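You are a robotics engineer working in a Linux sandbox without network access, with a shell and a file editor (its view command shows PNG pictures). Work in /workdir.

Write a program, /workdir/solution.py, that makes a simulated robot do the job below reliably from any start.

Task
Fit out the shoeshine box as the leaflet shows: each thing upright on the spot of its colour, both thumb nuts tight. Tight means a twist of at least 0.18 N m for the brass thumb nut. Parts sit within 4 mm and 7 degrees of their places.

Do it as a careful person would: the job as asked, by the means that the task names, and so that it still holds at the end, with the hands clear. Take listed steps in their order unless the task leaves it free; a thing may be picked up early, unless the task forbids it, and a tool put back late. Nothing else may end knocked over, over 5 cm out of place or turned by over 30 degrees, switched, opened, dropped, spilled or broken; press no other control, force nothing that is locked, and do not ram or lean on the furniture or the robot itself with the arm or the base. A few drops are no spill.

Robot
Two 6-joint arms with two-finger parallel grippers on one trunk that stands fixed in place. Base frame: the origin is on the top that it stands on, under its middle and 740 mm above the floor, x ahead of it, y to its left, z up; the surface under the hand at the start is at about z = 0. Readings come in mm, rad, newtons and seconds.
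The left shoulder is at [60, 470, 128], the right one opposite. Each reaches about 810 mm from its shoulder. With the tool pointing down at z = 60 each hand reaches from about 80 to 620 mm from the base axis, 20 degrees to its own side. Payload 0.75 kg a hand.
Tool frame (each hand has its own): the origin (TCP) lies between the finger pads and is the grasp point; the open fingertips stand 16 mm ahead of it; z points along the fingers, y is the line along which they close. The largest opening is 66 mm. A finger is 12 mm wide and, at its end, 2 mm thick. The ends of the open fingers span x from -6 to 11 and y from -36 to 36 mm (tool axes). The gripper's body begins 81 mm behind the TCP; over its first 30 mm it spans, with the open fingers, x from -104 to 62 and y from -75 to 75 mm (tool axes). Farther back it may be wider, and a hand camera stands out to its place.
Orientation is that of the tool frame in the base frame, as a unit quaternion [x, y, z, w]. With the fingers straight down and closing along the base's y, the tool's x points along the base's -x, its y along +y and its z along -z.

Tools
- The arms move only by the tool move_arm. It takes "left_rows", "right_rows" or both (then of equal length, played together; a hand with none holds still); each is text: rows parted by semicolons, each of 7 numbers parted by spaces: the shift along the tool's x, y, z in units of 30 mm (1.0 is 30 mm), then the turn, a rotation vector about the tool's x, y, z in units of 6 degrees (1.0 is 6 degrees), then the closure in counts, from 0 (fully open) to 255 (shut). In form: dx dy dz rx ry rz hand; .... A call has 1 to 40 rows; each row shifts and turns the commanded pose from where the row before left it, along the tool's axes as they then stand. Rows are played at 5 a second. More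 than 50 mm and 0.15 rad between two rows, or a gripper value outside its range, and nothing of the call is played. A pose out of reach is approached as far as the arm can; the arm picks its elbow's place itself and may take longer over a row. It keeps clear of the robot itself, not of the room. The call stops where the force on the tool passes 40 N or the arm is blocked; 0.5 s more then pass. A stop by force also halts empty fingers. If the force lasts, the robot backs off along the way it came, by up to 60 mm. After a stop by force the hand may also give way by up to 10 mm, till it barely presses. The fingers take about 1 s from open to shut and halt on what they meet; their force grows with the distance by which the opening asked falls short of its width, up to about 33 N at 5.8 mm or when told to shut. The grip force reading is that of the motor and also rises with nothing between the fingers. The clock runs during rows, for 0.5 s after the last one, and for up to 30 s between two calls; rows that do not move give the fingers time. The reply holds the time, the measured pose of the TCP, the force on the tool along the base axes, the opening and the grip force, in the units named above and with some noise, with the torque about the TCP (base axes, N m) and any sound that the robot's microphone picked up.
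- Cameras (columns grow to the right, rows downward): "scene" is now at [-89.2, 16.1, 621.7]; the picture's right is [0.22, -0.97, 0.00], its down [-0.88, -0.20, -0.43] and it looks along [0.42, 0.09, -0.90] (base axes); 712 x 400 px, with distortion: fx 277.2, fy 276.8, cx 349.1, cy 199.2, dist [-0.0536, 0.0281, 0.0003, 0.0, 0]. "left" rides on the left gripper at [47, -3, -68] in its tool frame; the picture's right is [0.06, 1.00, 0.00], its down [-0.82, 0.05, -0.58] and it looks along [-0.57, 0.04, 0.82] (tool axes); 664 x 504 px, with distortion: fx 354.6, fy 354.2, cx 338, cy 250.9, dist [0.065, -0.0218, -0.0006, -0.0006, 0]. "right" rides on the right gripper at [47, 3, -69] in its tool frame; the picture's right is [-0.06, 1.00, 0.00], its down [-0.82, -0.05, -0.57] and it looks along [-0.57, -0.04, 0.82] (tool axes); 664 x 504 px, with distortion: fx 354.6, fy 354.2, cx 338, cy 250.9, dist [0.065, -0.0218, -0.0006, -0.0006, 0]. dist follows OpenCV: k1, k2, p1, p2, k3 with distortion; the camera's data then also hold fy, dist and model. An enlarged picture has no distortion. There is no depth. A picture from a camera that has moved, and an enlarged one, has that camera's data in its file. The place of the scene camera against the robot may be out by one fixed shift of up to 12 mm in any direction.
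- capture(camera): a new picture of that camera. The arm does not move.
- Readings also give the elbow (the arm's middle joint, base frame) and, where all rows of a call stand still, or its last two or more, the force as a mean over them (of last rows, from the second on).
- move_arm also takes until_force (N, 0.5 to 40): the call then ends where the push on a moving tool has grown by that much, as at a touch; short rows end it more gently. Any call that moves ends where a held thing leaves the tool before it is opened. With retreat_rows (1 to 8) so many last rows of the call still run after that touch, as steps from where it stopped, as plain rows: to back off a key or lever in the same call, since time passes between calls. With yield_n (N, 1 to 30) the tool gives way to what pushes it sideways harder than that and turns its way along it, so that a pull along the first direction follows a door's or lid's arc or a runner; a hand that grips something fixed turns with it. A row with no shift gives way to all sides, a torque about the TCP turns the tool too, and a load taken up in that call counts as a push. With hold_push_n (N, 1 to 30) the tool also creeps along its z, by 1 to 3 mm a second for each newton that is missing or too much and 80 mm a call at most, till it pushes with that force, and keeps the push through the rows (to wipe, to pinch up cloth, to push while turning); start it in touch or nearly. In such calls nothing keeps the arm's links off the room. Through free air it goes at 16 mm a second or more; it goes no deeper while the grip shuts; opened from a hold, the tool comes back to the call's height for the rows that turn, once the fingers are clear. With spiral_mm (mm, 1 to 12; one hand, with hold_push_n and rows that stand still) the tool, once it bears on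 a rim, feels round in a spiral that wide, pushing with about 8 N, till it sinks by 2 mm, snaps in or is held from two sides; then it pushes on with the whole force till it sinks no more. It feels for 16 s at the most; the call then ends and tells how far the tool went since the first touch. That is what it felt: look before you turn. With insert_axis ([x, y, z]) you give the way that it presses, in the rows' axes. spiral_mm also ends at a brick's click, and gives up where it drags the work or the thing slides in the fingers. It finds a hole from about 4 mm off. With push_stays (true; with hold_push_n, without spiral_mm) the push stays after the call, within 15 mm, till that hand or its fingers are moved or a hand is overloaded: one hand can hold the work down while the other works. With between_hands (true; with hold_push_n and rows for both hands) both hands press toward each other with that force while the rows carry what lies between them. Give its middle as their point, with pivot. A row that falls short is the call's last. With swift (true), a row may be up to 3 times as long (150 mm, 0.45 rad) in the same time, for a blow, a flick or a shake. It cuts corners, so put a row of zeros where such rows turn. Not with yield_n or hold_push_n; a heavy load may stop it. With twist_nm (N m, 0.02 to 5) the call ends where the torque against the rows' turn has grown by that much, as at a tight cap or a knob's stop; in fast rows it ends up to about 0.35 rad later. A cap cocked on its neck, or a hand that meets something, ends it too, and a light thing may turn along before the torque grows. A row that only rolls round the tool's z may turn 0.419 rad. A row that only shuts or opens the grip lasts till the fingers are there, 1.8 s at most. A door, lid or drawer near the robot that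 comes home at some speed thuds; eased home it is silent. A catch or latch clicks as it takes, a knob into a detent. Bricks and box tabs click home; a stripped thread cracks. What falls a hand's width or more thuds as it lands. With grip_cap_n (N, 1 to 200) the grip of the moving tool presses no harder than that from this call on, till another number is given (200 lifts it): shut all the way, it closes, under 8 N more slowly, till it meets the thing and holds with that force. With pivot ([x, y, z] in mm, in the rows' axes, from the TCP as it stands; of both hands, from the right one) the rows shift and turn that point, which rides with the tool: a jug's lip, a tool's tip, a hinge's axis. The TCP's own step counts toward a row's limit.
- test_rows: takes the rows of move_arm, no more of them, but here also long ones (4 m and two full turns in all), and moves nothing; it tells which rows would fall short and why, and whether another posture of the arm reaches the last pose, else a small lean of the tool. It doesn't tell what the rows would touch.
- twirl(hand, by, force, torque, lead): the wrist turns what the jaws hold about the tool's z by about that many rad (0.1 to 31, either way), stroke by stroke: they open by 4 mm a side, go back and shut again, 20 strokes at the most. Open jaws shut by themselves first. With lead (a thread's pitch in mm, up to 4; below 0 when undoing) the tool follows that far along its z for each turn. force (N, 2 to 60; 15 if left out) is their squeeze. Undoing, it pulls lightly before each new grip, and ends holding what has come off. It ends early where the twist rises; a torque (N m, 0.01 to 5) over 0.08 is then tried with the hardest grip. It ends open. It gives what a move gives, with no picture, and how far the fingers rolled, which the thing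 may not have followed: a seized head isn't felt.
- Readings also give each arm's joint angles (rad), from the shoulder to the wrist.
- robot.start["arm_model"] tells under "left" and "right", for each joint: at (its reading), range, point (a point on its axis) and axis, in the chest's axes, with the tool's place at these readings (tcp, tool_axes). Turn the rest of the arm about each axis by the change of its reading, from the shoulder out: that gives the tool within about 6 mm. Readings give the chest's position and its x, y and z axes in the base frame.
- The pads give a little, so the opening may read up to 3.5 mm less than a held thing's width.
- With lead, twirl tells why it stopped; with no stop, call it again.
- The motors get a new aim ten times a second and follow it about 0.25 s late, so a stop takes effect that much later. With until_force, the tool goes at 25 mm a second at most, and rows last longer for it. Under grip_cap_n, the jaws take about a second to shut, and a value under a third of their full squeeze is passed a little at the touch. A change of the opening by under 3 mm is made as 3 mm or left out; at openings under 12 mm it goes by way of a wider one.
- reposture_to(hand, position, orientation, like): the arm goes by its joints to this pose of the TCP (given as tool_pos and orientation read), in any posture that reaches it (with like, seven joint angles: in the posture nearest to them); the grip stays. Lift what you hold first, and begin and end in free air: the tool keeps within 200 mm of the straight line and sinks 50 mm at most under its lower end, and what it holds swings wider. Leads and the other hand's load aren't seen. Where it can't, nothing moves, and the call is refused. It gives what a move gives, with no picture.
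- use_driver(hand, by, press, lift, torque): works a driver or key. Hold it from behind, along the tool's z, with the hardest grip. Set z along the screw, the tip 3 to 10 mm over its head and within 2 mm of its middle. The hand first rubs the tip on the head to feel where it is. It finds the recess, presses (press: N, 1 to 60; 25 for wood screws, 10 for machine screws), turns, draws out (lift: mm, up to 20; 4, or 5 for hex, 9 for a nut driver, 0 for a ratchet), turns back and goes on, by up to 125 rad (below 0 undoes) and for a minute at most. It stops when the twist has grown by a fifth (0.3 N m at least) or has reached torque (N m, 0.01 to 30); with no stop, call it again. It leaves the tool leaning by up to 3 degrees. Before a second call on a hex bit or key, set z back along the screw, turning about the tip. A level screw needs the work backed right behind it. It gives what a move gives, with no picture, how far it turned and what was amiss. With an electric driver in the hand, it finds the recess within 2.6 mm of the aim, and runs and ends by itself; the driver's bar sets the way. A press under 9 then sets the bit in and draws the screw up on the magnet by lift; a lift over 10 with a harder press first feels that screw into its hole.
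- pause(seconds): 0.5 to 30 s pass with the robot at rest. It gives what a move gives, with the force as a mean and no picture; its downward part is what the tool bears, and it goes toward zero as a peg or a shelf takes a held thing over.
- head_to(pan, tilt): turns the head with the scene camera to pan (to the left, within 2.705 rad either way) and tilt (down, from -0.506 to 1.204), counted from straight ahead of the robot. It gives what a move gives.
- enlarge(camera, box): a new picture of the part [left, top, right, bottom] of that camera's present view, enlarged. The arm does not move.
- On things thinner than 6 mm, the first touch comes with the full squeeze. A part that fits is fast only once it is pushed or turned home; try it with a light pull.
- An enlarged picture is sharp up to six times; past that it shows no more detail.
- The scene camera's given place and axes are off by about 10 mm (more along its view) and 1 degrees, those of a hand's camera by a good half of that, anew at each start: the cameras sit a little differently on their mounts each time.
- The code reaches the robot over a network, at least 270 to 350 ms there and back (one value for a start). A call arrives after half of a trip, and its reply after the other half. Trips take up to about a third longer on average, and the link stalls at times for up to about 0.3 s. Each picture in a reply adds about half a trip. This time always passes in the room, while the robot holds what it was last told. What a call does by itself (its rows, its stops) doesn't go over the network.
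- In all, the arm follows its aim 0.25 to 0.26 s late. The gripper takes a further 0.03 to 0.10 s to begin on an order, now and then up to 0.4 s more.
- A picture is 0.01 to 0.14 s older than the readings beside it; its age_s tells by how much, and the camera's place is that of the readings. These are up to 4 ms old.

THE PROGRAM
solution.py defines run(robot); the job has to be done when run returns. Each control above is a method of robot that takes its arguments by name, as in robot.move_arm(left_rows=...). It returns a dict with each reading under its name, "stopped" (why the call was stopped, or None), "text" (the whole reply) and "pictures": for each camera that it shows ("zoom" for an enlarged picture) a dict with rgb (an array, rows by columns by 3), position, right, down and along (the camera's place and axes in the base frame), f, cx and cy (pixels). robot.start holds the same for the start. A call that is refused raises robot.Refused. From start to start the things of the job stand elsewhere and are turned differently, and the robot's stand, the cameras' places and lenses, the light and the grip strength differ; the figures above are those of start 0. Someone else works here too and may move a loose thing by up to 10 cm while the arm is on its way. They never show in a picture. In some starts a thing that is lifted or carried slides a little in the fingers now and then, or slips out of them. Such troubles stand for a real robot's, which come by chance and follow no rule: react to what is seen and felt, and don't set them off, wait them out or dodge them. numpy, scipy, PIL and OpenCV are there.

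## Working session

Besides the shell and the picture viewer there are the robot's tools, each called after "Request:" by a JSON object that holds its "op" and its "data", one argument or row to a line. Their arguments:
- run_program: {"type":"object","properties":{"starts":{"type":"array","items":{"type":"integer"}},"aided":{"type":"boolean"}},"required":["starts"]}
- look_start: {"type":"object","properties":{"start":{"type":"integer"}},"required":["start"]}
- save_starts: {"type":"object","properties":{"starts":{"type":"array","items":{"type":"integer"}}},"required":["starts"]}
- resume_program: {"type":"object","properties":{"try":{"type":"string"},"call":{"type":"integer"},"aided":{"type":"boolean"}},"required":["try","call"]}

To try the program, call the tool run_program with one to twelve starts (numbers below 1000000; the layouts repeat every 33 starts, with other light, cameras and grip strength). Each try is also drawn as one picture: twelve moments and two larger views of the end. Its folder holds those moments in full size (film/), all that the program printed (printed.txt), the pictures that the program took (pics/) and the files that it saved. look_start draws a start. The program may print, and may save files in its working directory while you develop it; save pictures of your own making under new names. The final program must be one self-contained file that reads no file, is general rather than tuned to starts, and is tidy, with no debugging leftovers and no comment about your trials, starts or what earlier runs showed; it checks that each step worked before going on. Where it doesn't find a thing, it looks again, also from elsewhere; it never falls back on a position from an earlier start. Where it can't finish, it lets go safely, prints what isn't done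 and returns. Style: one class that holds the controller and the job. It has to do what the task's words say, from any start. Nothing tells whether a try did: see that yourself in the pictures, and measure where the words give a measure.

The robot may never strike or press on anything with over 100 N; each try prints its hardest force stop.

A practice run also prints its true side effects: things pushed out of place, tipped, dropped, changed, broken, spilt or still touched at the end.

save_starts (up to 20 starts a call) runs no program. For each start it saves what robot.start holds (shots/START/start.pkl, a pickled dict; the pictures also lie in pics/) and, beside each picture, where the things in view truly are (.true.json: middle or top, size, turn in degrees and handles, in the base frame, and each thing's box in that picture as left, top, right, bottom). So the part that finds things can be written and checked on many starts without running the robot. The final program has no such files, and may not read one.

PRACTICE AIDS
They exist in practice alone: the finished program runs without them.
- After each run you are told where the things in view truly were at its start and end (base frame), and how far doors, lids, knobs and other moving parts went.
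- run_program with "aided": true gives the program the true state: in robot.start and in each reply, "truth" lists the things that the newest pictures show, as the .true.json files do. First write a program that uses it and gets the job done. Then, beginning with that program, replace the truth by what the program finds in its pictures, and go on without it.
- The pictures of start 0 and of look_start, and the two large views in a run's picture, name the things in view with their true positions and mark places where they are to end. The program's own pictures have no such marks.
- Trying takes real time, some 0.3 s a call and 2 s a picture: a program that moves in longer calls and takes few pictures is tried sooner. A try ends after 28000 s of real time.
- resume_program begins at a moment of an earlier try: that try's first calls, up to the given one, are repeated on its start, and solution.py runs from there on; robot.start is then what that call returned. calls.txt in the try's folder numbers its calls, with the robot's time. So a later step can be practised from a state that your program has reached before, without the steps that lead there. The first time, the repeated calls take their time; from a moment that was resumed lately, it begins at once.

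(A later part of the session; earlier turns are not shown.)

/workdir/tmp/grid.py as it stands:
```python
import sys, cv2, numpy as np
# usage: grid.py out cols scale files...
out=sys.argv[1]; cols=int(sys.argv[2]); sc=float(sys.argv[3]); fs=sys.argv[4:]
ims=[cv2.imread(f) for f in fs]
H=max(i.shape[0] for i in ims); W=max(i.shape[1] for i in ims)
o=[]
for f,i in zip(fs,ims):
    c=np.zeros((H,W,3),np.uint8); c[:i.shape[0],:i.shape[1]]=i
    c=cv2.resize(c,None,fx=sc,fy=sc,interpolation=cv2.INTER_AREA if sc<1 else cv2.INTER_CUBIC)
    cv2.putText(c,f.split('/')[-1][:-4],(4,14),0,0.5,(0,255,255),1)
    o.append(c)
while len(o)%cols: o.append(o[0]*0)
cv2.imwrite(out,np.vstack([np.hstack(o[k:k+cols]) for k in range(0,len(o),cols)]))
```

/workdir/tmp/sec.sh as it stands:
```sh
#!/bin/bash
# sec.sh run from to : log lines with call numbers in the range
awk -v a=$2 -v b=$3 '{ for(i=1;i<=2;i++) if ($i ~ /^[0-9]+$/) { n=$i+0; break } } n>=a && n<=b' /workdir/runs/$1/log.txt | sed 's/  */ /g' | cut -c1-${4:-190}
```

```bash
cd /workdir; grep -E "VERDICT|TROUBLE|MISPL|REVOK|FALLEN|NOT FOUND" runs/044_*/log.txt | sed 's/runs.044_start//; s/.log.txt//; s/([-0-9. ]*)//g' | cut -c1-220
```

```text
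100:TROUBLE 186 the left arm stopped on its way: out of reach
100:TROUBLE 506 the nut 1 is not where it was
100:VERDICT t2031 long div 1.0/0, short div 1 1.0/1, short div 2 1.2/0, brush 1.7, white 1.5, blue 2.7, green 1.8, red 1.5, black 1.2, bar 0.0/1, nut 1 0.2, nut 2 1.2, footrest 0.0/0
105:TROUBLE 301 the green jar is not where it was
105:VERDICT t1745 long div 1.0/0, short div 1 1.0/0, short div 2 1.5/0, brush 1.9, white 1.1, blue 1.3, green 1.1, red 1.7, black 1.1, bar 1.0/0, nut 1 0.2, nut 2 0.2, footrest 0.0/0
106:VERDICT t1834 long div 1.0/0, short div 1 1.4/0, short div 2 1.3/0, brush 1.6, white 2.5, blue 1.5, green 1.4, red 1.4, black 1.4, bar 1.4/0, nut 1 0.7, nut 2 0.4, footrest 1.4/0
107:TROUBLE 393 the red jar is not where it was
107:VERDICT t2000 long div 1.0/0, short div 1 1.4/0, short div 2 1.0/0, brush 2.1, white 1.9, blue 1.3, green 1.3, red 1.4, black 1.7, bar 0.0/0, nut 1 0.4, nut 2 1.4, footrest 1.0/0
108:   NOT FOUND black jar 0.06 n24 s1.0  // 0.17 n19 s1.2 [-5.4 -3.3 0.0 | 0.0 -0.0 9.0] // 0.64 n20 s3.5 [10.1 -54.5 0.2 | -0.0 0.0 7.8] // 0.35 n21 s1.9 [13.4 9.3 0.0 | 0.0 0.0 10.0] // 0.24 n21 s2.2 [-24.6 -35.3 0.0 
108:TROUBLE 431 the black jar is not where it was
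108:   NOT FOUND black jar 
108:TROUBLE 441 the black jar is not where it was
108:   NOT FOUND black jar 0.19 n15 s1.3 
108:TROUBLE 453 the black jar is not where it was
108:   NOT FOUND black jar 0.08 n13 s0.0  // 0.15 n16 s2.5 [12.4 15.4 -0.0 | -0.0 -0.0 7.2]
108:TROUBLE 462 the black jar is not where it was
108:   NOT FOUND black jar 0.46 n21 s1.7 [-5.2 11.4 0.0 | -0.0 -0.0 -5.0] // 0.31 n32 s4.1 [29.3 -91.0 -0.2 | 0.0 0.0 -2.2] // 0.45 n21 s3.0 [13.4 -21.9 -0.1 | -0.0 -0.0 -21.0]
108:TROUBLE 471 the black jar is not where it was
108:   NOT FOUND black jar 0.27 n14 s1.5  // 0.54 n14 s5.2 [43.6 25.2 0.2 | 0.0 0.0 -38.7] // 0.57 n15 s4.4 [-44.4 -27.5 -0.2 | 0.0 -0.0 -21.2]
108:TROUBLE 480 the black jar is not where it was
108:   NOT FOUND black jar 
108:TROUBLE 490 the black jar is not where it was
108:   NOT FOUND black jar 0.51 n20 s4.1 [40.7 -65.1 0.2 | -0.0 -0.0 6.2] // 0.41 n20 s2.2 [-10.9 15.2 0.0 | -0.0 -0.0 -15.5] // 0.46 n19 s3.2 [9.6 -21.8 -0.0 | -0.0 -0.0 -27.2]
108:TROUBLE 502 the black jar is not where it was
108:   NOT FOUND black jar 0.17 n13 s1.3  // 0.12 n16 s0.9 [-5.6 -4.8 0.0 | 0.0 -0.0 8.2] // 0.37 n10 s4.2 [56.2 -7.1 0.1 | -0.0 0.0 -11.9]
108:TROUBLE 511 the black jar is not where it was
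108:   NOT FOUND black jar 0.05 n19 s0.7 
108:TROUBLE 520 the black jar is not where it was
108:VERDICT t1253 long div 1.4/0, short div 1 1.5/0, short div 2 1.6/0, brush 1.6, white 1.4, blue 1.8, green 1.8, red 2.3, black 2.2, bar 277.6/17!!, nut 1 341.4!!, nut 2 294.1!!, footrest 384.3/82!!
109:TROUBLE 187 the left arm stopped on its way: out of reach
109:TROUBLE 261 the short divider 2 has turned in the fingers
109:MISPLACED short divider 2 [-0.5 -4.4 -1.4 | -5.6 0.2 -0.3]
109:TROUBLE 354 the box is not where it was
109:   NOT FOUND box 0.38 n408 s3.5 [-2.8 -7.6 0.0 | -0.1 -0.0 -7.3]
109:   NOT FOUND box 0.30 n1103 s2.1 [-1.2 4.6 -0.2 | -0.2 -0.0 3.2] // 0.23 n1025 s1.1 [1.6 -6.2 -0.1 | -0.0 0.0 -0.7]
109:   NOT FOUND red jar 0.43 n108 s2.3 [3.4 8.5 0.0 | -0.0 -0.0 -15.3] // 0.46 n86 s1.4 [0.4 -6.1 0.0 | -0.0 0.0 6.4] // 0.20 n81 s1.4 [-6.8 -3.3 -0.0 | 0.0 -0.0 -1.7] // 0.37 n87 s3.0 [2.6 16.2 0.0 | 0.0 0.0 16.3] // 0
109:   NOT FOUND black jar 0.35 n93 s2.0 [-5.9 -7.1 -0.0 | -0.0 0.0 13.2] // 0.20 n109 s1.5 [0.3 -4.3 -0.0 | -0.0 0.0 13.4] // 0.02 n54 s2.3 [5.9 -8.0 0.0 | -0.0 0.0 -17.3] // 0.10 n49 s1.6 [-4.9 -6.9 0.0 | -0.0 0.0 -1.1
109:   NOT FOUND short divider 2 0.44 n121 s6.1 [-18.2 15.6 0.2 | -0.0 -0.0 11.8] // 0.34 n170 s2.3 [-12.5 7.2 -0.0 | 0.0 -0.0 1.2] // 0.41 n178 s3.9 [16.4 -8.3 0.0 | -0.0 0.0 -5.7] // 0.13 n120 s5.2 [-3.5 26.4 -0.1 | 0.
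109:   NOT FOUND box 0.32 n393 s3.1 [3.3 -22.0 -0.2 | -0.0 0.0 -1.4]
109:   NOT FOUND red jar 0.53 n39 s2.2 [-5.3 -0.8 0.2 | 0.0 -0.0 22.9] // 0.33 n40 s2.3 [1.8 -16.0 -0.1 | 0.0 -0.0 7.4] // 0.52 n43 s1.4 [-7.2 6.0 0.2 | 0.0 0.0 2.3] // 0.54 n39 s2.6 [0.6 -12.0 -0.2 | 0.0 0.0 -11.8] // 0
109:   NOT FOUND black jar 0.39 n40 s3.3 [-6.0 14.4 0.1 | 0.0 -0.0 26.4] // 0.47 n40 s1.8 [12.0 5.3 0.0 | -0.0 0.0 -8.8] // 0.31 n41 s2.5 [-6.7 15.0 -0.1 | -0.0 -0.0 8.2] // 0.42 n35 s4.6 [21.9 -50.1 -1.1 | 0.1 0.0 33.4]
109:   NOT FOUND short divider 2 0.45 n57 s2.1 [-10.5 6.0 -0.2 | 0.0 0.0 -2.7] // 0.30 n90 s1.5 [-6.7 -5.1 -0.0 | -0.0 -0.0 2.8] // 0.53 n85 s5.5 [11.3 0.2 0.0 | 0.1 -0.0 -12.1] // 0.55 n84 s3.4 [8.1 3.5 0.0 | 0.0 -0.0 7
109:   NOT FOUND box 0.33 n563 s1.2  // 0.20 n516 s0.7 [-1.7 2.7 -0.0 | -0.0 -0.0 -0.1] // 0.27 n497 s4.0 [4.4 11.2 -0.0 | 0.0 -0.0 -7.2] // 0.19 n352 s2.2 [7.8 0.8 -0.0 | -0.0 0.0 -3.3] // 0.27 n441 s1.3 [2.7 0.9 0.0 | 
109:   NOT FOUND red jar 0.57 n39 s5.1 [14.4 -17.4 0.0 | 0.0 -0.0 27.1] // 0.45 n36 s0.9 [-2.3 -1.6 0.0 | -0.0 0.0 -7.3] // 0.33 n50 s2.3 [3.1 7.4 0.0 | -0.0 0.0 17.5] // 0.51 n39 s3.7 [-7.2 -6.6 -0.0 | 0.0 -0.0 -35.3] /
109:   NOT FOUND black jar 0.35 n47 s3.4 [5.0 12.5 -0.2 | -0.0 0.0 -21.9] // 0.32 n47 s4.0 [5.4 -1.1 -0.0 | 0.0 -0.0 -43.8] // 0.24 n19 s3.6 [-18.8 39.3 -0.1 | 0.0 0.0 2.1] // 0.42 n47 s4.4 [14.4 16.6 0.0 | -0.0 -0.0 6.4
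109:   NOT FOUND short divider 2 0.62 n94 s4.3 [-2.4 2.5 0.0 | 0.1 -0.0 9.7] // 0.42 n87 s2.9 [4.3 8.5 0.0 | -0.0 -0.0 -5.3] // 0.49 n93 s3.9 [-6.7 -11.6 0.1 | -0.0 -0.0 6.3] // 0.32 n105 s3.2 [12.4 -7.8 0.0 | 0.0 -0.0 2
109:   NOT FOUND box 
109:   NOT FOUND red jar 0.25 n21 s2.3 [-4.6 10.1 0.0 | -0.0 -0.0 -20.9] // 0.73 n17 s3.1 [-17.7 -4.5 0.1 | 0.0 -0.0 -17.7] // 0.40 n16 s2.6 [-2.8 -10.9 0.1 | 0.0 0.0 -10.6] // 0.41 n43 s1.6 [2.7 -4.3 -0.1 | 0.0 0.0 -10.
109:   FALLEN black jar 1 [468.1 -112.9 0.0 | -0.0 -0.0 -2.7]
109:   NOT FOUND box 
109:   NOT FOUND red jar 0.39 n43 s1.6 [2.6 -4.3 -0.1 | 0.0 0.0 -10.8] // 0.39 n31 s3.7 [-5.7 -1.3 0.0 | 0.0 0.0 -40.8] // 0.31 n45 s1.6 [3.3 -2.8 0.1 | -0.0 -0.0 -14.9] // 0.47 n45 s2.4 [1.3 -10.3 -0.1 | 0.0 -0.0 18.1] 
109:   NOT FOUND box 0.34 n66 s4.7 [16.2 11.1 -0.2 | -0.0 0.0 -3.3]
109:   NOT FOUND red jar 0.52 n21 s1.5  // 0.43 n30 s1.7 [0.3 7.7 0.1 | -0.0 0.0 -13.1] // 0.48 n24 s3.1 [2.0 11.5 -0.0 | -0.0 -0.0 23.4] // 0.39 n20 s2.8 [-10.0 13.9 -0.0 | -0.0 -0.0 16.7] // 0.40 n23 s1.7 [1.4 6.1 0.0 
109:   NOT FOUND box 
109:   NOT FOUND red jar 0.62 n17 s3.0 [-5.9 -28.7 0.1 | 0.0 0.0 15.7] // 0.62 n15 s3.4 [12.3 -0.8 0.3 | 0.0 0.0 25.9] // 0.46 n19 s3.2 [16.2 -6.5 -0.0 | 0.0 0.0 -4.1] // 0.39 n36 s3.5 [-14.3 23.3 -0.1 | -0.0 -0.0 -0.3] 
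109:   NOT FOUND box 
109:   NOT FOUND red jar 0.27 n25 s3.4 [15.7 -8.0 0.1 | 0.0 -0.0 17.0] // 0.35 n32 s2.6 [0.2 8.8 -0.0 | -0.0 0.0 12.7] // 0.12 n35 s3.4 [-1.9 5.3 -0.0 | -0.0 -0.0 -35.8] // 0.42 n32 s4.4 [-5.6 6.4 0.2 | -0.0 0.0 45.7]
109:   NOT FOUND box 
109:   NOT FOUND red jar 0.41 n16 s1.9 [5.8 -7.4 0.1 | -0.0 0.0 -8.5] // 0.32 n24 s2.9 [-16.7 36.9 -0.1 | 0.0 -0.0 -10.2] // 0.38 n10 s4.2 [20.7 12.6 0.1 | -0.0 0.0 -19.5] // 0.31 n30 s1.6 [-2.5 2.5 0.2 | -0.0 -0.0 17.9]
109:   NOT FOUND box 0.32 n1105 s2.2 [-1.3 4.8 -0.2 | -0.2 -0.0 3.3] // 0.24 n1030 s1.1 [1.5 -6.2 -0.0 | 0.0 0.0 -0.8]
109:   NOT FOUND red jar 0.25 n97 s2.1 [1.3 -10.0 -0.0 | 0.0 0.0 12.1] // 0.42 n86 s1.4 [0.4 -6.2 0.0 | 0.0 0.0 6.5] // 0.36 n88 s3.3 [8.6 17.4 0.1 | 0.0 -0.0 7.5] // 0.21 n83 s1.3 [-6.7 -2.0 -0.0 | 0.0 0.0 -1.0] // 0.34
109:   NOT FOUND black jar 0.24 n110 s1.8 [0.7 -6.9 -0.0 | 0.0 -0.0 12.4] // 0.31 n94 s1.4 [-5.3 -2.6 -0.0 | -0.0 0.0 9.9] // 0.15 n41 s1.7 [3.7 6.2 0.0 | 0.0 -0.0 13.6] // 0.10 n50 s2.2 [7.7 -5.7 0.0 | -0.0 0.0 -17.9] /
109:   NOT FOUND box 0.30 n389 s2.9 [6.5 -19.6 0.2 | 0.0 0.0 2.8]
109:   FALLEN red jar 1 [331.1 -135.1 0.0 | -0.0 -0.0 7.4]
109:   FALLEN black jar 1 [339.2 -89.8 -0.0 | -0.0 0.0 64.4]
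109:   NOT FOUND box 
109:   NOT FOUND box 0.34 n502 s1.6 [-0.0 -7.4 0.2 | 0.1 0.0 0.6]
109:   NOT FOUND box 
109:   NOT FOUND box 
109:   NOT FOUND box 
109:   NOT FOUND box 
109:   NOT FOUND box 
109:   NOT FOUND box 0.30 n1103 s2.1 [-1.3 4.7 -0.2 | -0.2 -0.0 3.2] // 0.22 n1029 s1.2 [1.4 -6.7 -0.1 | 0.0 0.0 -0.9]
109:   NOT FOUND red jar 0.33 n96 s1.5  // 0.43 n86 s0.9 [-0.7 -2.1 0.0 | 0.0 0.0 -8.5] // 0.32 n109 s2.4 [-1.3 1.7 -0.0 | 0.0 -0.0 27.6] // 0.34 n87 s4.3 [16.7 19.8 0.1 | 0.0 -0.0 -8.5] // 0.28 n83 s3.0 [-4.4 -15.9 0.0 
109:   NOT FOUND black jar 0.29 n101 s2.6 [0.4 -7.3 0.0 | -0.0 0.0 24.6] // 0.36 n94 s1.8 [-7.0 -6.5 -0.0 | -0.0 0.0 7.4] // 0.32 n91 s0.8 [-1.0 1.3 -0.0 | -0.0 -0.0 -8.5] // 0.02 n42 s1.0 [-3.8 -2.6 0.0 | 0.0 -0.0 -2.5]
109:   NOT FOUND box 0.32 n386 s3.0 [7.2 -20.6 0.0 | -0.0 0.0 2.7]
109:   NOT FOUND red jar 0.54 n39 s1.8 [-8.6 1.2 0.2 | 0.0 -0.0 9.5] // 0.38 n27 s1.9 [4.7 -11.3 0.0 | 0.0 0.0 8.3] // 0.42 n42 s2.4 [-9.3 12.0 0.3 | 0.0 0.0 -11.0] // 0.56 n40 s2.9 [-18.4 2.2 -0.4 | 0.0 0.1 -8.8] // 0.4
109:   NOT FOUND black jar 0.30 n41 s2.8 [6.2 1.9 -0.2 | -0.0 -0.0 -28.5] // 0.40 n40 s3.8 [19.0 15.4 -0.1 | -0.0 0.0 -25.6] // 0.25 n16 s2.2 [-11.7 22.2 0.2 | -0.0 -0.0 -10.6] // 0.42 n25 s3.0 [-6.4 0.1 -0.4 | 0.0 -0.0 
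109:   NOT FOUND box 0.34 n565 s1.7 [5.3 4.1 0.1 | 0.0 0.0 -2.4] // 0.26 n489 s3.5 [3.2 7.7 -0.1 | 0.0 0.0 -7.1] // 0.22 n484 s0.3 [1.0 1.0 0.0 | -0.0 -0.0 0.3] // 0.23 n555 s3.0 [-7.3 4.2 0.0 | 0.0 0.0 -5.4]
109:   NOT FOUND red jar 0.51 n39 s4.1 [7.4 -16.1 0.1 | 0.0 -0.0 21.6] // 0.44 n43 s1.7 [5.9 -3.1 0.0 | 0.0 -0.0 -9.5] // 0.26 n47 s3.0 [-8.6 9.8 0.1 | -0.0 -0.0 17.6] // 0.44 n40 s3.8 [18.1 5.5 0.1 | 0.0 0.0 6.9] // 0.3
109:   NOT FOUND black jar 0.41 n49 s4.4 [-3.3 -3.7 -0.0 | -0.0 0.0 -48.9] // 0.36 n48 s4.0 [8.8 7.9 0.0 | -0.0 -0.0 -38.1] // 0.37 n47 s1.7 [4.1 6.9 -0.0 | -0.0 0.0 -0.0] // 0.45 n20 s4.0 [36.2 -35.5 0.1 | -0.0 0.0 -8.9
109:   NOT FOUND box 
109:   NOT FOUND red jar 0.69 n19 s3.3 [-19.0 -10.8 0.1 | 0.0 -0.0 -20.7] // 0.43 n18 s2.4 [-4.9 5.3 0.0 | -0.0 -0.0 -25.2] // 0.46 n11 s3.1 [0.3 18.8 -0.0 | -0.0 0.0 -21.2] // 0.28 n16 s2.2 [-3.0 -9.6 0.1 | 0.0 0.0 -8.6
109:   NOT FOUND black jar 0.64 n19 s3.3 [-18.6 -10.4 0.1 | 0.0 -0.0 -21.4] // 0.31 n19 s2.1 [-6.5 11.0 0.1 | -0.0 0.0 -14.8] // 0.33 n37 s2.7 [-11.3 21.5 0.0 | -0.0 -0.0 3.9] // 0.33 n20 s1.4 [-1.4 -5.3 0.0 | 0.0 0.0 -9
109:   NOT FOUND box 0.31 n52 s2.7 [11.9 -17.6 0.2 | 0.0 -0.0 1.7] // 0.53 n75 s4.0 [15.8 -12.6 0.0 | 0.0 0.0 -5.6] // 0.41 n70 s2.5 [-10.1 6.8 -0.5 | -0.0 -0.0 0.1]
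109:   FALLEN red jar 1 [372.5 -144.0 0.0 | -0.0 0.0 93.6]
109:   NOT FOUND black jar 0.21 n21 s1.5 [24.5 7.0 0.1 | 0.0 -0.0 1.7] // 0.32 n22 s1.7 [4.4 3.3 -0.0 | -0.0 0.0 16.2] // 0.56 n20 s3.9 [23.3 -43.0 -0.0 | 0.0 0.0 28.2] // 0.44 n32 s2.7 [-10.3 13.8 -0.2 | 0.0 0.0 12.6] /
109:   NOT FOUND box 
109:   NOT FOUND black jar 0.21 n21 s1.5 [24.5 7.0 0.1 | 0.0 -0.0 1.7] // 0.32 n22 s1.7 [4.4 3.3 -0.0 | -0.0 0.0 16.2] // 0.56 n20 s3.9 [23.3 -43.0 -0.0 | 0.0 0.0 28.2] // 0.44 n32 s2.7 [-10.3 13.8 -0.2 | 0.0 0.0 12.6] /
109:   NOT FOUND box 
109:   NOT FOUND black jar 0.65 n18 s2.5 [-4.6 -23.4 0.2 | 0.0 0.0 13.2] // 0.63 n19 s4.6 [18.7 -13.6 -0.0 | 0.0 0.0 -12.4] // 0.43 n43 s3.4 [-11.8 22.0 -0.2 | -0.0 -0.0 0.7] // 0.49 n31 s5.2 [46.0 -34.3 -0.2 | -0.0 -0.0
109:   NOT FOUND box 
109:   NOT FOUND black jar 0.24 n40 s3.8 [1.8 0.2 0.1 | 0.0 -0.0 -43.3] // 0.26 n46 s3.8 [-2.3 4.7 0.2 | -0.0 0.0 42.5] // 0.35 n34 s3.5 [-0.1 0.0 0.1 | -0.0 0.0 39.6] // 0.39 n25 s3.7 [-3.5 3.2 0.0 | -0.0 -0.0 -40.4] //
109:   NOT FOUND box 
109:   NOT FOUND black jar 0.54 n20 s3.5 [-14.4 -11.8 0.2 | -0.0 0.0 26.4] // 0.34 n25 s2.5 [12.1 -2.3 0.3 | -0.0 0.0 10.9] // 0.42 n23 s2.0 [-2.7 22.0 0.1 | -0.0 0.0 -10.5]
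109:   NOT FOUND box 0.26 n1090 s3.5 [14.6 5.5 -0.2 | -0.2 0.0 3.2] // 0.23 n1022 s1.4 [1.6 -8.2 -0.1 | -0.0 0.0 -0.7]
109:   NOT FOUND red jar 0.48 n109 s1.3  // 0.40 n86 s1.7 [4.9 -5.3 0.0 | 0.0 0.0 12.5] // 0.37 n88 s3.7 [3.5 12.8 0.0 | 0.0 -0.0 33.6] // 0.25 n83 s1.4 [-6.4 -0.9 -0.0 | 0.0 0.0 7.0] // 0.28 n96 s2.1 [5.4 4.4 -0.0 | -0.
109:   NOT FOUND black jar 0.25 n111 s0.6  // 0.37 n94 s1.8 [-6.9 -6.5 -0.0 | -0.0 0.0 7.5] // 0.05 n53 s2.8 [2.9 -7.4 0.0 | -0.0 0.0 -27.1] // 0.11 n48 s0.3 [-0.2 -1.5 0.0 | 0.0 0.0 0.9] // 0.40 n90 s2.1 [1.5 -1.8 -0.1 
109:   NOT FOUND box 0.31 n380 s3.0 [7.4 -20.6 0.1 | 0.0 0.0 2.6]
109:   FALLEN red jar 1 [333.1 -142.5 0.0 | -0.0 -0.0 24.2]
109:   NOT FOUND black jar 0.45 n39 s2.4 [12.9 7.6 -0.1 | -0.0 0.0 -15.3] // 0.31 n41 s2.8 [7.2 1.0 -0.1 | -0.0 -0.0 -27.6] // 0.57 n28 s4.5 [-15.3 14.7 0.1 | -0.0 -0.0 -41.9] // 0.42 n38 s3.0 [37.0 -3.0 -0.2 | -0.0 -0.0
109:   NOT FOUND box 
109:   NOT FOUND black jar 0.45 n39 s2.4 [12.9 7.6 -0.1 | -0.0 0.0 -15.3] // 0.31 n41 s2.8 [7.2 1.0 -0.1 | -0.0 -0.0 -27.6] // 0.57 n28 s4.5 [-15.3 14.7 0.1 | -0.0 -0.0 -41.9] // 0.42 n38 s3.0 [37.0 -3.0 -0.2 | -0.0 -0.0
109:   NOT FOUND box 0.36 n537 s1.6 [0.3 -7.2 0.3 | 0.1 0.0 0.5]
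109:   NOT FOUND black jar 0.38 n47 s0.9  // 0.44 n47 s2.0 [7.1 -6.2 -0.2 | -0.0 0.0 -9.2] // 0.33 n48 s4.4 [17.8 12.2 -0.1 | 0.0 -0.0 19.4] // 0.13 n16 s3.2 [-21.9 34.0 -0.1 | 0.0 0.0 5.2] // 0.33 n48 s3.2 [3.4 4.0 0.1 
109:   NOT FOUND box 
109:   NOT FOUND black jar 0.28 n20 s2.3 [-6.8 8.3 0.1 | -0.0 -0.0 -21.0] // 0.57 n18 s3.1 [-18.2 -8.0 0.3 | 0.0 -0.0 -19.6] // 0.54 n16 s2.3 [-3.4 -9.9 0.1 | 0.0 0.0 -10.6] // 0.27 n33 s4.6 [-31.2 -15.7 -0.4 | 0.0 -0.0 
109:   NOT FOUND box 
109:   NOT FOUND black jar 0.41 n20 s2.9 [-10.6 14.8 -0.0 | -0.0 -0.0 16.4] // 0.54 n20 s3.5 [40.8 17.6 -0.3 | -0.0 0.0 5.9] // 0.34 n44 s4.1 [17.8 -47.4 1.3 | -0.1 -0.0 7.8]
109:   NOT FOUND box 
109:   NOT FOUND black jar 0.66 n15 s2.4 [-1.2 -19.3 0.1 | 0.0 0.0 14.5] // 0.51 n19 s2.7 [14.5 -4.2 -0.0 | 0.0 0.0 -7.0] // 0.38 n44 s2.4 [-2.7 12.5 0.5 | 0.0 0.0 7.5] // 0.48 n24 s2.7 [7.5 -8.7 -0.1 | 0.0 0.0 22.6] // 
109:   NOT FOUND box 
109:   NOT FOUND black jar 0.24 n40 s3.5 [2.4 -0.3 -0.0 | -0.0 0.0 -40.3] // 0.24 n40 s2.1 [-2.2 -1.1 0.1 | 0.0 -0.0 22.7] // 0.25 n46 s4.9 [5.9 12.5 0.0 | -0.0 0.0 48.4] // 0.31 n38 s4.6 [-3.4 4.1 0.2 | -0.0 0.0 51.5] /
109:   NOT FOUND box 
109:   NOT FOUND black jar 0.34 n23 s2.7 [-0.4 -23.6 -0.0 | 0.0 -0.0 7.9] // 0.59 n23 s3.2 [-5.1 26.3 -0.0 | 0.0 -0.0 -10.4] // 0.27 n22 s2.4 [-7.6 30.0 0.0 | -0.0 0.0 -5.9] // 0.45 n21 s3.1 [18.1 -30.1 0.1 | -0.0 -0.0 2
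109:   NOT FOUND box 0.27 n1089 s3.5 [14.4 5.5 -0.2 | -0.2 0.0 3.2] // 0.23 n1031 s1.1 [1.5 -6.2 -0.1 | 0.0 0.0 -0.8]
109:   NOT FOUND red jar 0.45 n109 s2.2 [3.3 8.4 0.0 | -0.0 -0.0 -14.4] // 0.41 n86 s1.4 [0.4 -6.2 0.0 | 0.0 0.0 6.4] // 0.29 n96 s1.5 [6.2 2.0 -0.0 | -0.0 -0.0 10.0] // 0.23 n85 s1.4 [-6.8 -1.6 -0.0 | 0.0 0.0 -3.9] // 0
109:   NOT FOUND black jar 0.27 n102 s1.2  // 0.38 n95 s1.6 [-6.2 -3.3 -0.0 | -0.0 0.0 11.2] // 0.10 n56 s2.8 [2.4 -7.5 0.0 | -0.0 0.0 -26.2] // 0.17 n35 s1.6 [1.3 9.2 0.0 | 0.0 -0.0 2.8] // 0.31 n90 s3.6 [5.0 -6.1 -0.1 
109:   NOT FOUND box 0.29 n381 s3.1 [9.6 -21.1 -0.0 | 0.0 -0.0 3.0]
109:   NOT FOUND red jar 0.51 n39 s2.3 [-10.0 -1.0 0.2 | 0.0 -0.0 16.4] // 0.38 n27 s2.7 [7.6 -10.2 -0.0 | 0.0 0.0 21.9] // 0.55 n43 s1.4 [-7.1 5.4 0.3 | 0.0 0.0 1.9] // 0.50 n42 s1.6 [-9.3 -7.4 0.1 | -0.0 0.0 4.0] // 0.
109:   NOT FOUND black jar 0.30 n41 s2.7 [6.0 2.0 -0.1 | -0.0 -0.0 -27.1] // 0.38 n40 s3.0 [13.0 15.4 0.3 | 0.0 -0.0 -17.3] // 0.52 n38 s5.3 [63.9 25.5 0.3 | -0.0 0.0 -5.2] // 0.38 n41 s5.9 [11.3 -66.3 0.7 | 0.0 0.0 33.5
109:   NOT FOUND box 0.30 n585 s0.4  // 0.23 n491 s3.3 [3.5 6.6 -0.1 | 0.0 0.0 -6.8] // 0.21 n475 s0.8 [-2.6 2.3 -0.0 | -0.0 -0.0 1.1] // 0.25 n453 s0.9 [-2.7 -2.2 0.1 | 0.0 0.0 0.1] // 0.22 n572 s2.6 [11.0 5.8 -0.1 | -0
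109:   NOT FOUND red jar 0.27 n31 s4.0 [17.3 -0.8 0.0 | 0.0 0.0 -22.5] // 0.45 n42 s1.7 [5.6 -3.7 -0.0 | 0.0 -0.0 -9.5] // 0.30 n49 s3.1 [-9.8 9.6 0.1 | -0.0 0.0 17.4] // 0.47 n39 s2.2 [0.7 -6.6 0.0 | 0.0 -0.0 -20.6] // 
109:   NOT FOUND black jar 0.46 n47 s2.8 [-1.7 -3.6 -0.2 | -0.0 0.0 -29.9] // 0.43 n47 s2.0 [4.0 6.4 -0.0 | -0.0 -0.0 -15.6] // 0.00 n18 s1.2 [-9.2 12.3 0.0 | -0.0 -0.0 -3.9] // 0.39 n47 s3.9 [11.9 13.4 0.2 | -0.0 0.0 23
109:   NOT FOUND box 
109:   NOT FOUND red jar 0.33 n22 s2.7 [-4.4 12.3 0.1 | -0.0 -0.0 -24.1] // 0.63 n17 s2.5 [-1.0 -10.7 0.0 | 0.0 0.0 -7.7] // 0.40 n37 s1.7 [6.7 2.4 -0.1 | -0.0 0.0 9.9] // 0.37 n38 s1.2 [7.7 -0.6 -0.0 | -0.0 0.0 1.4]
109:   NOT FOUND black jar 0.24 n23 s2.7 [-5.3 15.1 0.1 | -0.0 -0.0 -19.5] // 0.27 n45 s2.4 [-1.9 -21.2 -0.0 | 0.0 -0.0 -1.1] // 0.33 n20 s2.8 [3.4 -10.1 0.1 | 0.0 0.0 -10.3] // 0.39 n37 s2.6 [-1.1 10.2 0.1 | -0.0 0.0 3.
109:   NOT FOUND box 0.59 n55 s2.6 [9.1 -17.3 0.2 | 0.0 0.0 -0.3] // 0.37 n79 s3.0 [13.5 -13.1 0.3 | 0.1 0.1 -2.8]
109:   FALLEN red jar 1 [389.9 -151.6 0.0 | -0.0 0.0 -164.1]
109:   NOT FOUND black jar 0.52 n25 s1.9 [3.1 4.8 0.0 | -0.0 -0.0 19.8] // 0.44 n34 s3.7 [25.4 -33.1 -0.7 | 0.0 0.0 -32.2] // 0.40 n30 s2.3 [-6.9 -5.9 -0.0 | 0.0 0.0 -17.8] // 0.28 n21 s1.5 [-2.4 -2.8 -0.1 | -0.0 -0.0 -1
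109:   NOT FOUND box 
109:   NOT FOUND black jar 0.52 n25 s1.9 [3.1 4.8 0.0 | -0.0 -0.0 19.8] // 0.44 n34 s3.7 [25.4 -33.1 -0.7 | 0.0 0.0 -32.2] // 0.40 n30 s2.3 [-6.9 -5.9 -0.0 | 0.0 0.0 -17.8] // 0.28 n21 s1.5 [-2.4 -2.8 -0.1 | -0.0 -0.0 -1
109:   NOT FOUND box 
109:   NOT FOUND black jar 0.54 n18 s2.2 [2.5 -8.5 0.3 | 0.0 0.0 20.3] // 0.40 n29 s3.5 [4.7 -12.1 -0.0 | 0.0 0.0 30.0] // 0.36 n42 s3.4 [-11.3 21.9 -0.1 | -0.0 -0.0 0.9] // 0.56 n17 s3.8 [-22.3 -34.3 0.1 | 0.0 -0.0 10.9
109:   NOT FOUND box 
109:   NOT FOUND black jar 0.28 n40 s3.6 [-3.1 1.7 0.2 | 0.0 -0.0 -40.0] // 0.30 n46 s3.9 [3.6 4.5 0.1 | -0.0 0.0 42.5] // 0.23 n25 s2.4 [11.2 -0.6 -0.0 | 0.0 -0.0 17.7] // 0.31 n41 s2.1 [2.2 4.5 0.1 | 0.0 -0.0 22.7] // 
109:   NOT FOUND box 
109:   NOT FOUND black jar 0.28 n33 s3.1 [-15.0 28.4 -0.3 | 0.0 0.0 23.3] // 0.48 n14 s1.5 [6.9 0.7 -0.0 | 0.0 0.0 9.5] // 0.31 n22 s2.8 [-15.8 36.7 0.2 | -0.0 -0.0 -10.5] // 0.35 n24 s3.4 [3.9 -19.2 -0.7 | 0.0 -0.0 25.1
109:VERDICT t1593 long div 32.3/0!!, short div 1 16.4/0!!, short div 2 17.1/0!!, brush 107.1!!, white 251.3!!, blue 357.6!!, green 199.8!!, red jar unseen, black jar unseen, bar 245.2/3!!, nut 1 222.6!!, nut 2 134.8!!, f
110:TROUBLE 496 the nut 1 is not where it was
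110:VERDICT t1937 long div 1.0/0, short div 1 1.0/0, short div 2 1.2/0, brush 1.9, white 1.5, blue 1.1, green 1.1, red 1.7, black 1.2, bar 0.0/0, nut 1 0.8, nut 2 0.2, footrest 0.0/1
111:VERDICT t1866 long div 1.0/0, short div 1 1.0/0, short div 2 1.0/0, brush 1.1, white 2.0, blue 1.7, green 1.1, red 1.5, black 1.2, bar 1.4/0, nut 1 0.2, nut 2 0.8, footrest 1.0/0
112:MISPLACED black jar [-2.6 -1.2 -0.2 | 0.0 0.1 165.0]
112:VERDICT t1935 long div 1.4/0, short div 1 1.4/0, short div 2 1.2/0, brush 1.4, white 1.7, blue 1.2, green 1.7, red 1.5, black 1.4, bar 1.0/0, nut 1 0.5, nut 2 0.5, footrest 0.0/0
113:MISPLACED white bottle [1.5 -1.8 0.1 | 0.0 -0.1 120.0]
113:MISPLACED red jar [2.5 0.6 0.2 | 0.1 0.0 29.6]
113:TROUBLE 604 the nut 2 is not where it was
113:TROUBLE 626 the left arm stopped on its way: stopped in row 6 (left hand): the held thing left the tool; the commanded pose is now the measured one
113:   FALLEN nut 2 2 [87.5 114.4 -0.0 | -0.0 0.0 -0.0]
113:TROUBLE 849 the right arm stopped on its way: out of reach
113:   FALLEN nut 1 2 [267.0 -190.2 0.0 | -0.0 -0.0 0.0]
113:VERDICT t2282 long div 1.0/0, short div 1 1.1/0, short div 2 1.4/0, brush 1.8, white 1.0, blue 1.6, green 1.3, red 1.6, black 2.1, bar 1.4/0, nut 1 244.0!!, nut 2 1.0, footrest 398.8/31!!
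114:TROUBLE 131 the left hand has no clear way
114:   NOT FOUND green jar 0.19 n20 s3.5 [17.1 11.4 0.0 | -0.0 0.0 3.8] // 0.09 n32 s0.7 [-1.1 2.3 -0.0 | -0.0 -0.0 -6.1] // 0.00 n29 s0.0 [0.0 -0.0 -0.0 | 0.0 0.0 0.0]
114:TROUBLE 342 the green jar is not where it was
114:TROUBLE 704 the left arm cannot reach
114:TROUBLE 713 the left arm cannot reach
114:TROUBLE 722 the left arm cannot reach
114:TROUBLE 731 the left arm cannot reach
114:TROUBLE 740 the left arm cannot reach
114:TROUBLE 749 the left arm cannot reach
114:TROUBLE 758 the left arm cannot reach
114:TROUBLE 767 the left arm cannot reach
114:VERDICT t1950 long div 1.4/0, short div 1 1.4/0, short div 2 1.5/0, brush 1.3, white 1.1, blue 1.7, green 1.0, red 1.4, black 2.1, bar 1.0/0, nut 1 0.4, nut 2 7.0!!, footrest 299.2/67!!
115:   NOT FOUND black jar 0.18 n46 s2.0 [-4.3 -10.7 0.1 | -0.0 0.0 -3.0] // 0.17 n39 s3.4 [20.7 7.0 0.1 | 0.0 -0.0 4.8] // 0.00 n23 s0.0 [0.0 -0.0 -0.0 | 0.0 0.0 0.0] // 0.19 n57 s4.0 [-4.6 -7.1 0.1 | -0.0 0.0 43.2]
115:VERDICT t1818 long div 1.0/1, short div 1 1.4/0, short div 2 1.2/1, brush 2.1, white 1.5, blue 1.3, green 1.4, red 2.0, black 1.5, bar 1.4/0, nut 1 0.6, nut 2 1.5, footrest 1.4/0
```

```bash
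cd /workdir; tmp/sec.sh 044_start108 418 442 150 | grep -v "seeks\|guesses\|NOT FOUND"; ls runs/044_start108/v4[23]*.jpg | xargs -n1 basename | tr '\n' ' '; python tmp/grid.py tmp/a.png 3 0.55 runs/044_start108/v42[6-9]*.jpg runs/044_start108/v43[0-1]*.jpg runs/044_start108/v43[4-7]*.jpg
```

```text
 420 lower True 0.5/38.2(0) 0.6/27.3(0) 0.4/15.8(0) 0.3/8.0(0) 1.1/6.0(1) 1.5/4.5(0) 1.0/0.7(-2) f [-5.1, -3.0, -1.5]
 421 right sees black jar: True 0.79 n87 s2.4 [0.4 1.7 -1.1 | 0.4 0.8 -0.1] // 0.86 n85 s1.4 [0.7 1.5 -1.2 | -0.1 0.5 -0.1] // 0.85 n87 s0.8 [0.4 1.8 
 in hand [0.7 -1.3 40.3 | -0.3 0.3 90.0] opening 43.9
 421 right sees box: True 0.93 n135 s1.1 OFF -3.4 1.9 -0.7 yaw 0.3
 422 scene sees box: True 0.87 n917 s0.5 // 0.87 n918 s0.1 [-0.1 -0.1 0.0 | -0.0 0.0 -0.0] OFF -3.3 1.9 -0.7 yaw 0.3
 424 align 0.7/2.6(1) 1.1/0.5(1)
 424 lower True 1.1/2.2(1) f [2.3, 2.8, 0.8]
 425 opening 52.6 -> 53.9 force 0.1
 428 right sees box: True 0.92 n337 s0.4 OFF -3.4 1.9 -0.7 yaw 0.2
 428 right sees black jar: False 0.29 n19 s2.7 [-1.2 3.9 0.1 | -0.0 -0.0 0.0] // 0.25 n29 s4.7 [-15.4 -13.0 0.0 | 0.0 -0.0 -0.0] // 0.38 n27 s3.9 [-7.
 430 right sees box: True 0.73 n327 s1.0 // 0.48 n291 s1.4 [-0.2 5.4 -0.2 | 0.0 0.0 -0.1] OFF -3.3 1.8 -0.7 yaw 0.2
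 430 right sees black jar: None OFF -3.8 2.7 0.6
TROUBLE 431 the black jar is not where it was
RECOVER 431
 434 scene sees black jar: True 0.95 n63 s2.1 [-0.6 7.3 7.8 | 1.6 0.1 -0.0] OFF -10.4 3.4 8.3
 435 scene sees box: True 0.89 n951 s0.8 // 0.89 n951 s0.2 [0.0 -0.2 0.0 | -0.0 -0.0 0.1] OFF -3.4 1.8 -0.7 yaw 0.2
== 435 t1013 PLAN black jar right cost 5.0 direct True grasp [1.8 -3.1 56.8 | 90.0 155.9 -0.0]
 437 right sees box: True 0.91 n251 s0.6 OFF -3.4 2.1 -0.7 yaw 0.2
 437 right sees black jar: True 0.73 n36 s5.4 [-1.0 -6.4 -5.2 | -0.5 -0.4 -0.1] // 0.70 n40 s3.5 [-1.7 -5.3 -3.8 | -0.3 -0.2 -1.1] OFF -5.4 1.7 4.4
 438 opening 56.6 -> 56.9 force 0.0
 440 right sees black jar: False 0.71 n74 s4.8 [1.2 -2.2 -2.3 | -0.6 -0.2 0.8] // 0.52 n64 s2.3 [1.5 -3.5 -1.0 | -0.4 -0.1 -0.3] OFF -5.4 1.7 4.4
TROUBLE 441 the black jar is not where it was
RECOVER 441
 442 opening 62.9 -> 62.9 force 0.1
v421_right.jpg v422_scene.jpg v428_right.jpg v430_right.jpg v431_right.jpg v433_scene.jpg v434_scene.jpg v435_scene.jpg v437_right.jpg 
```

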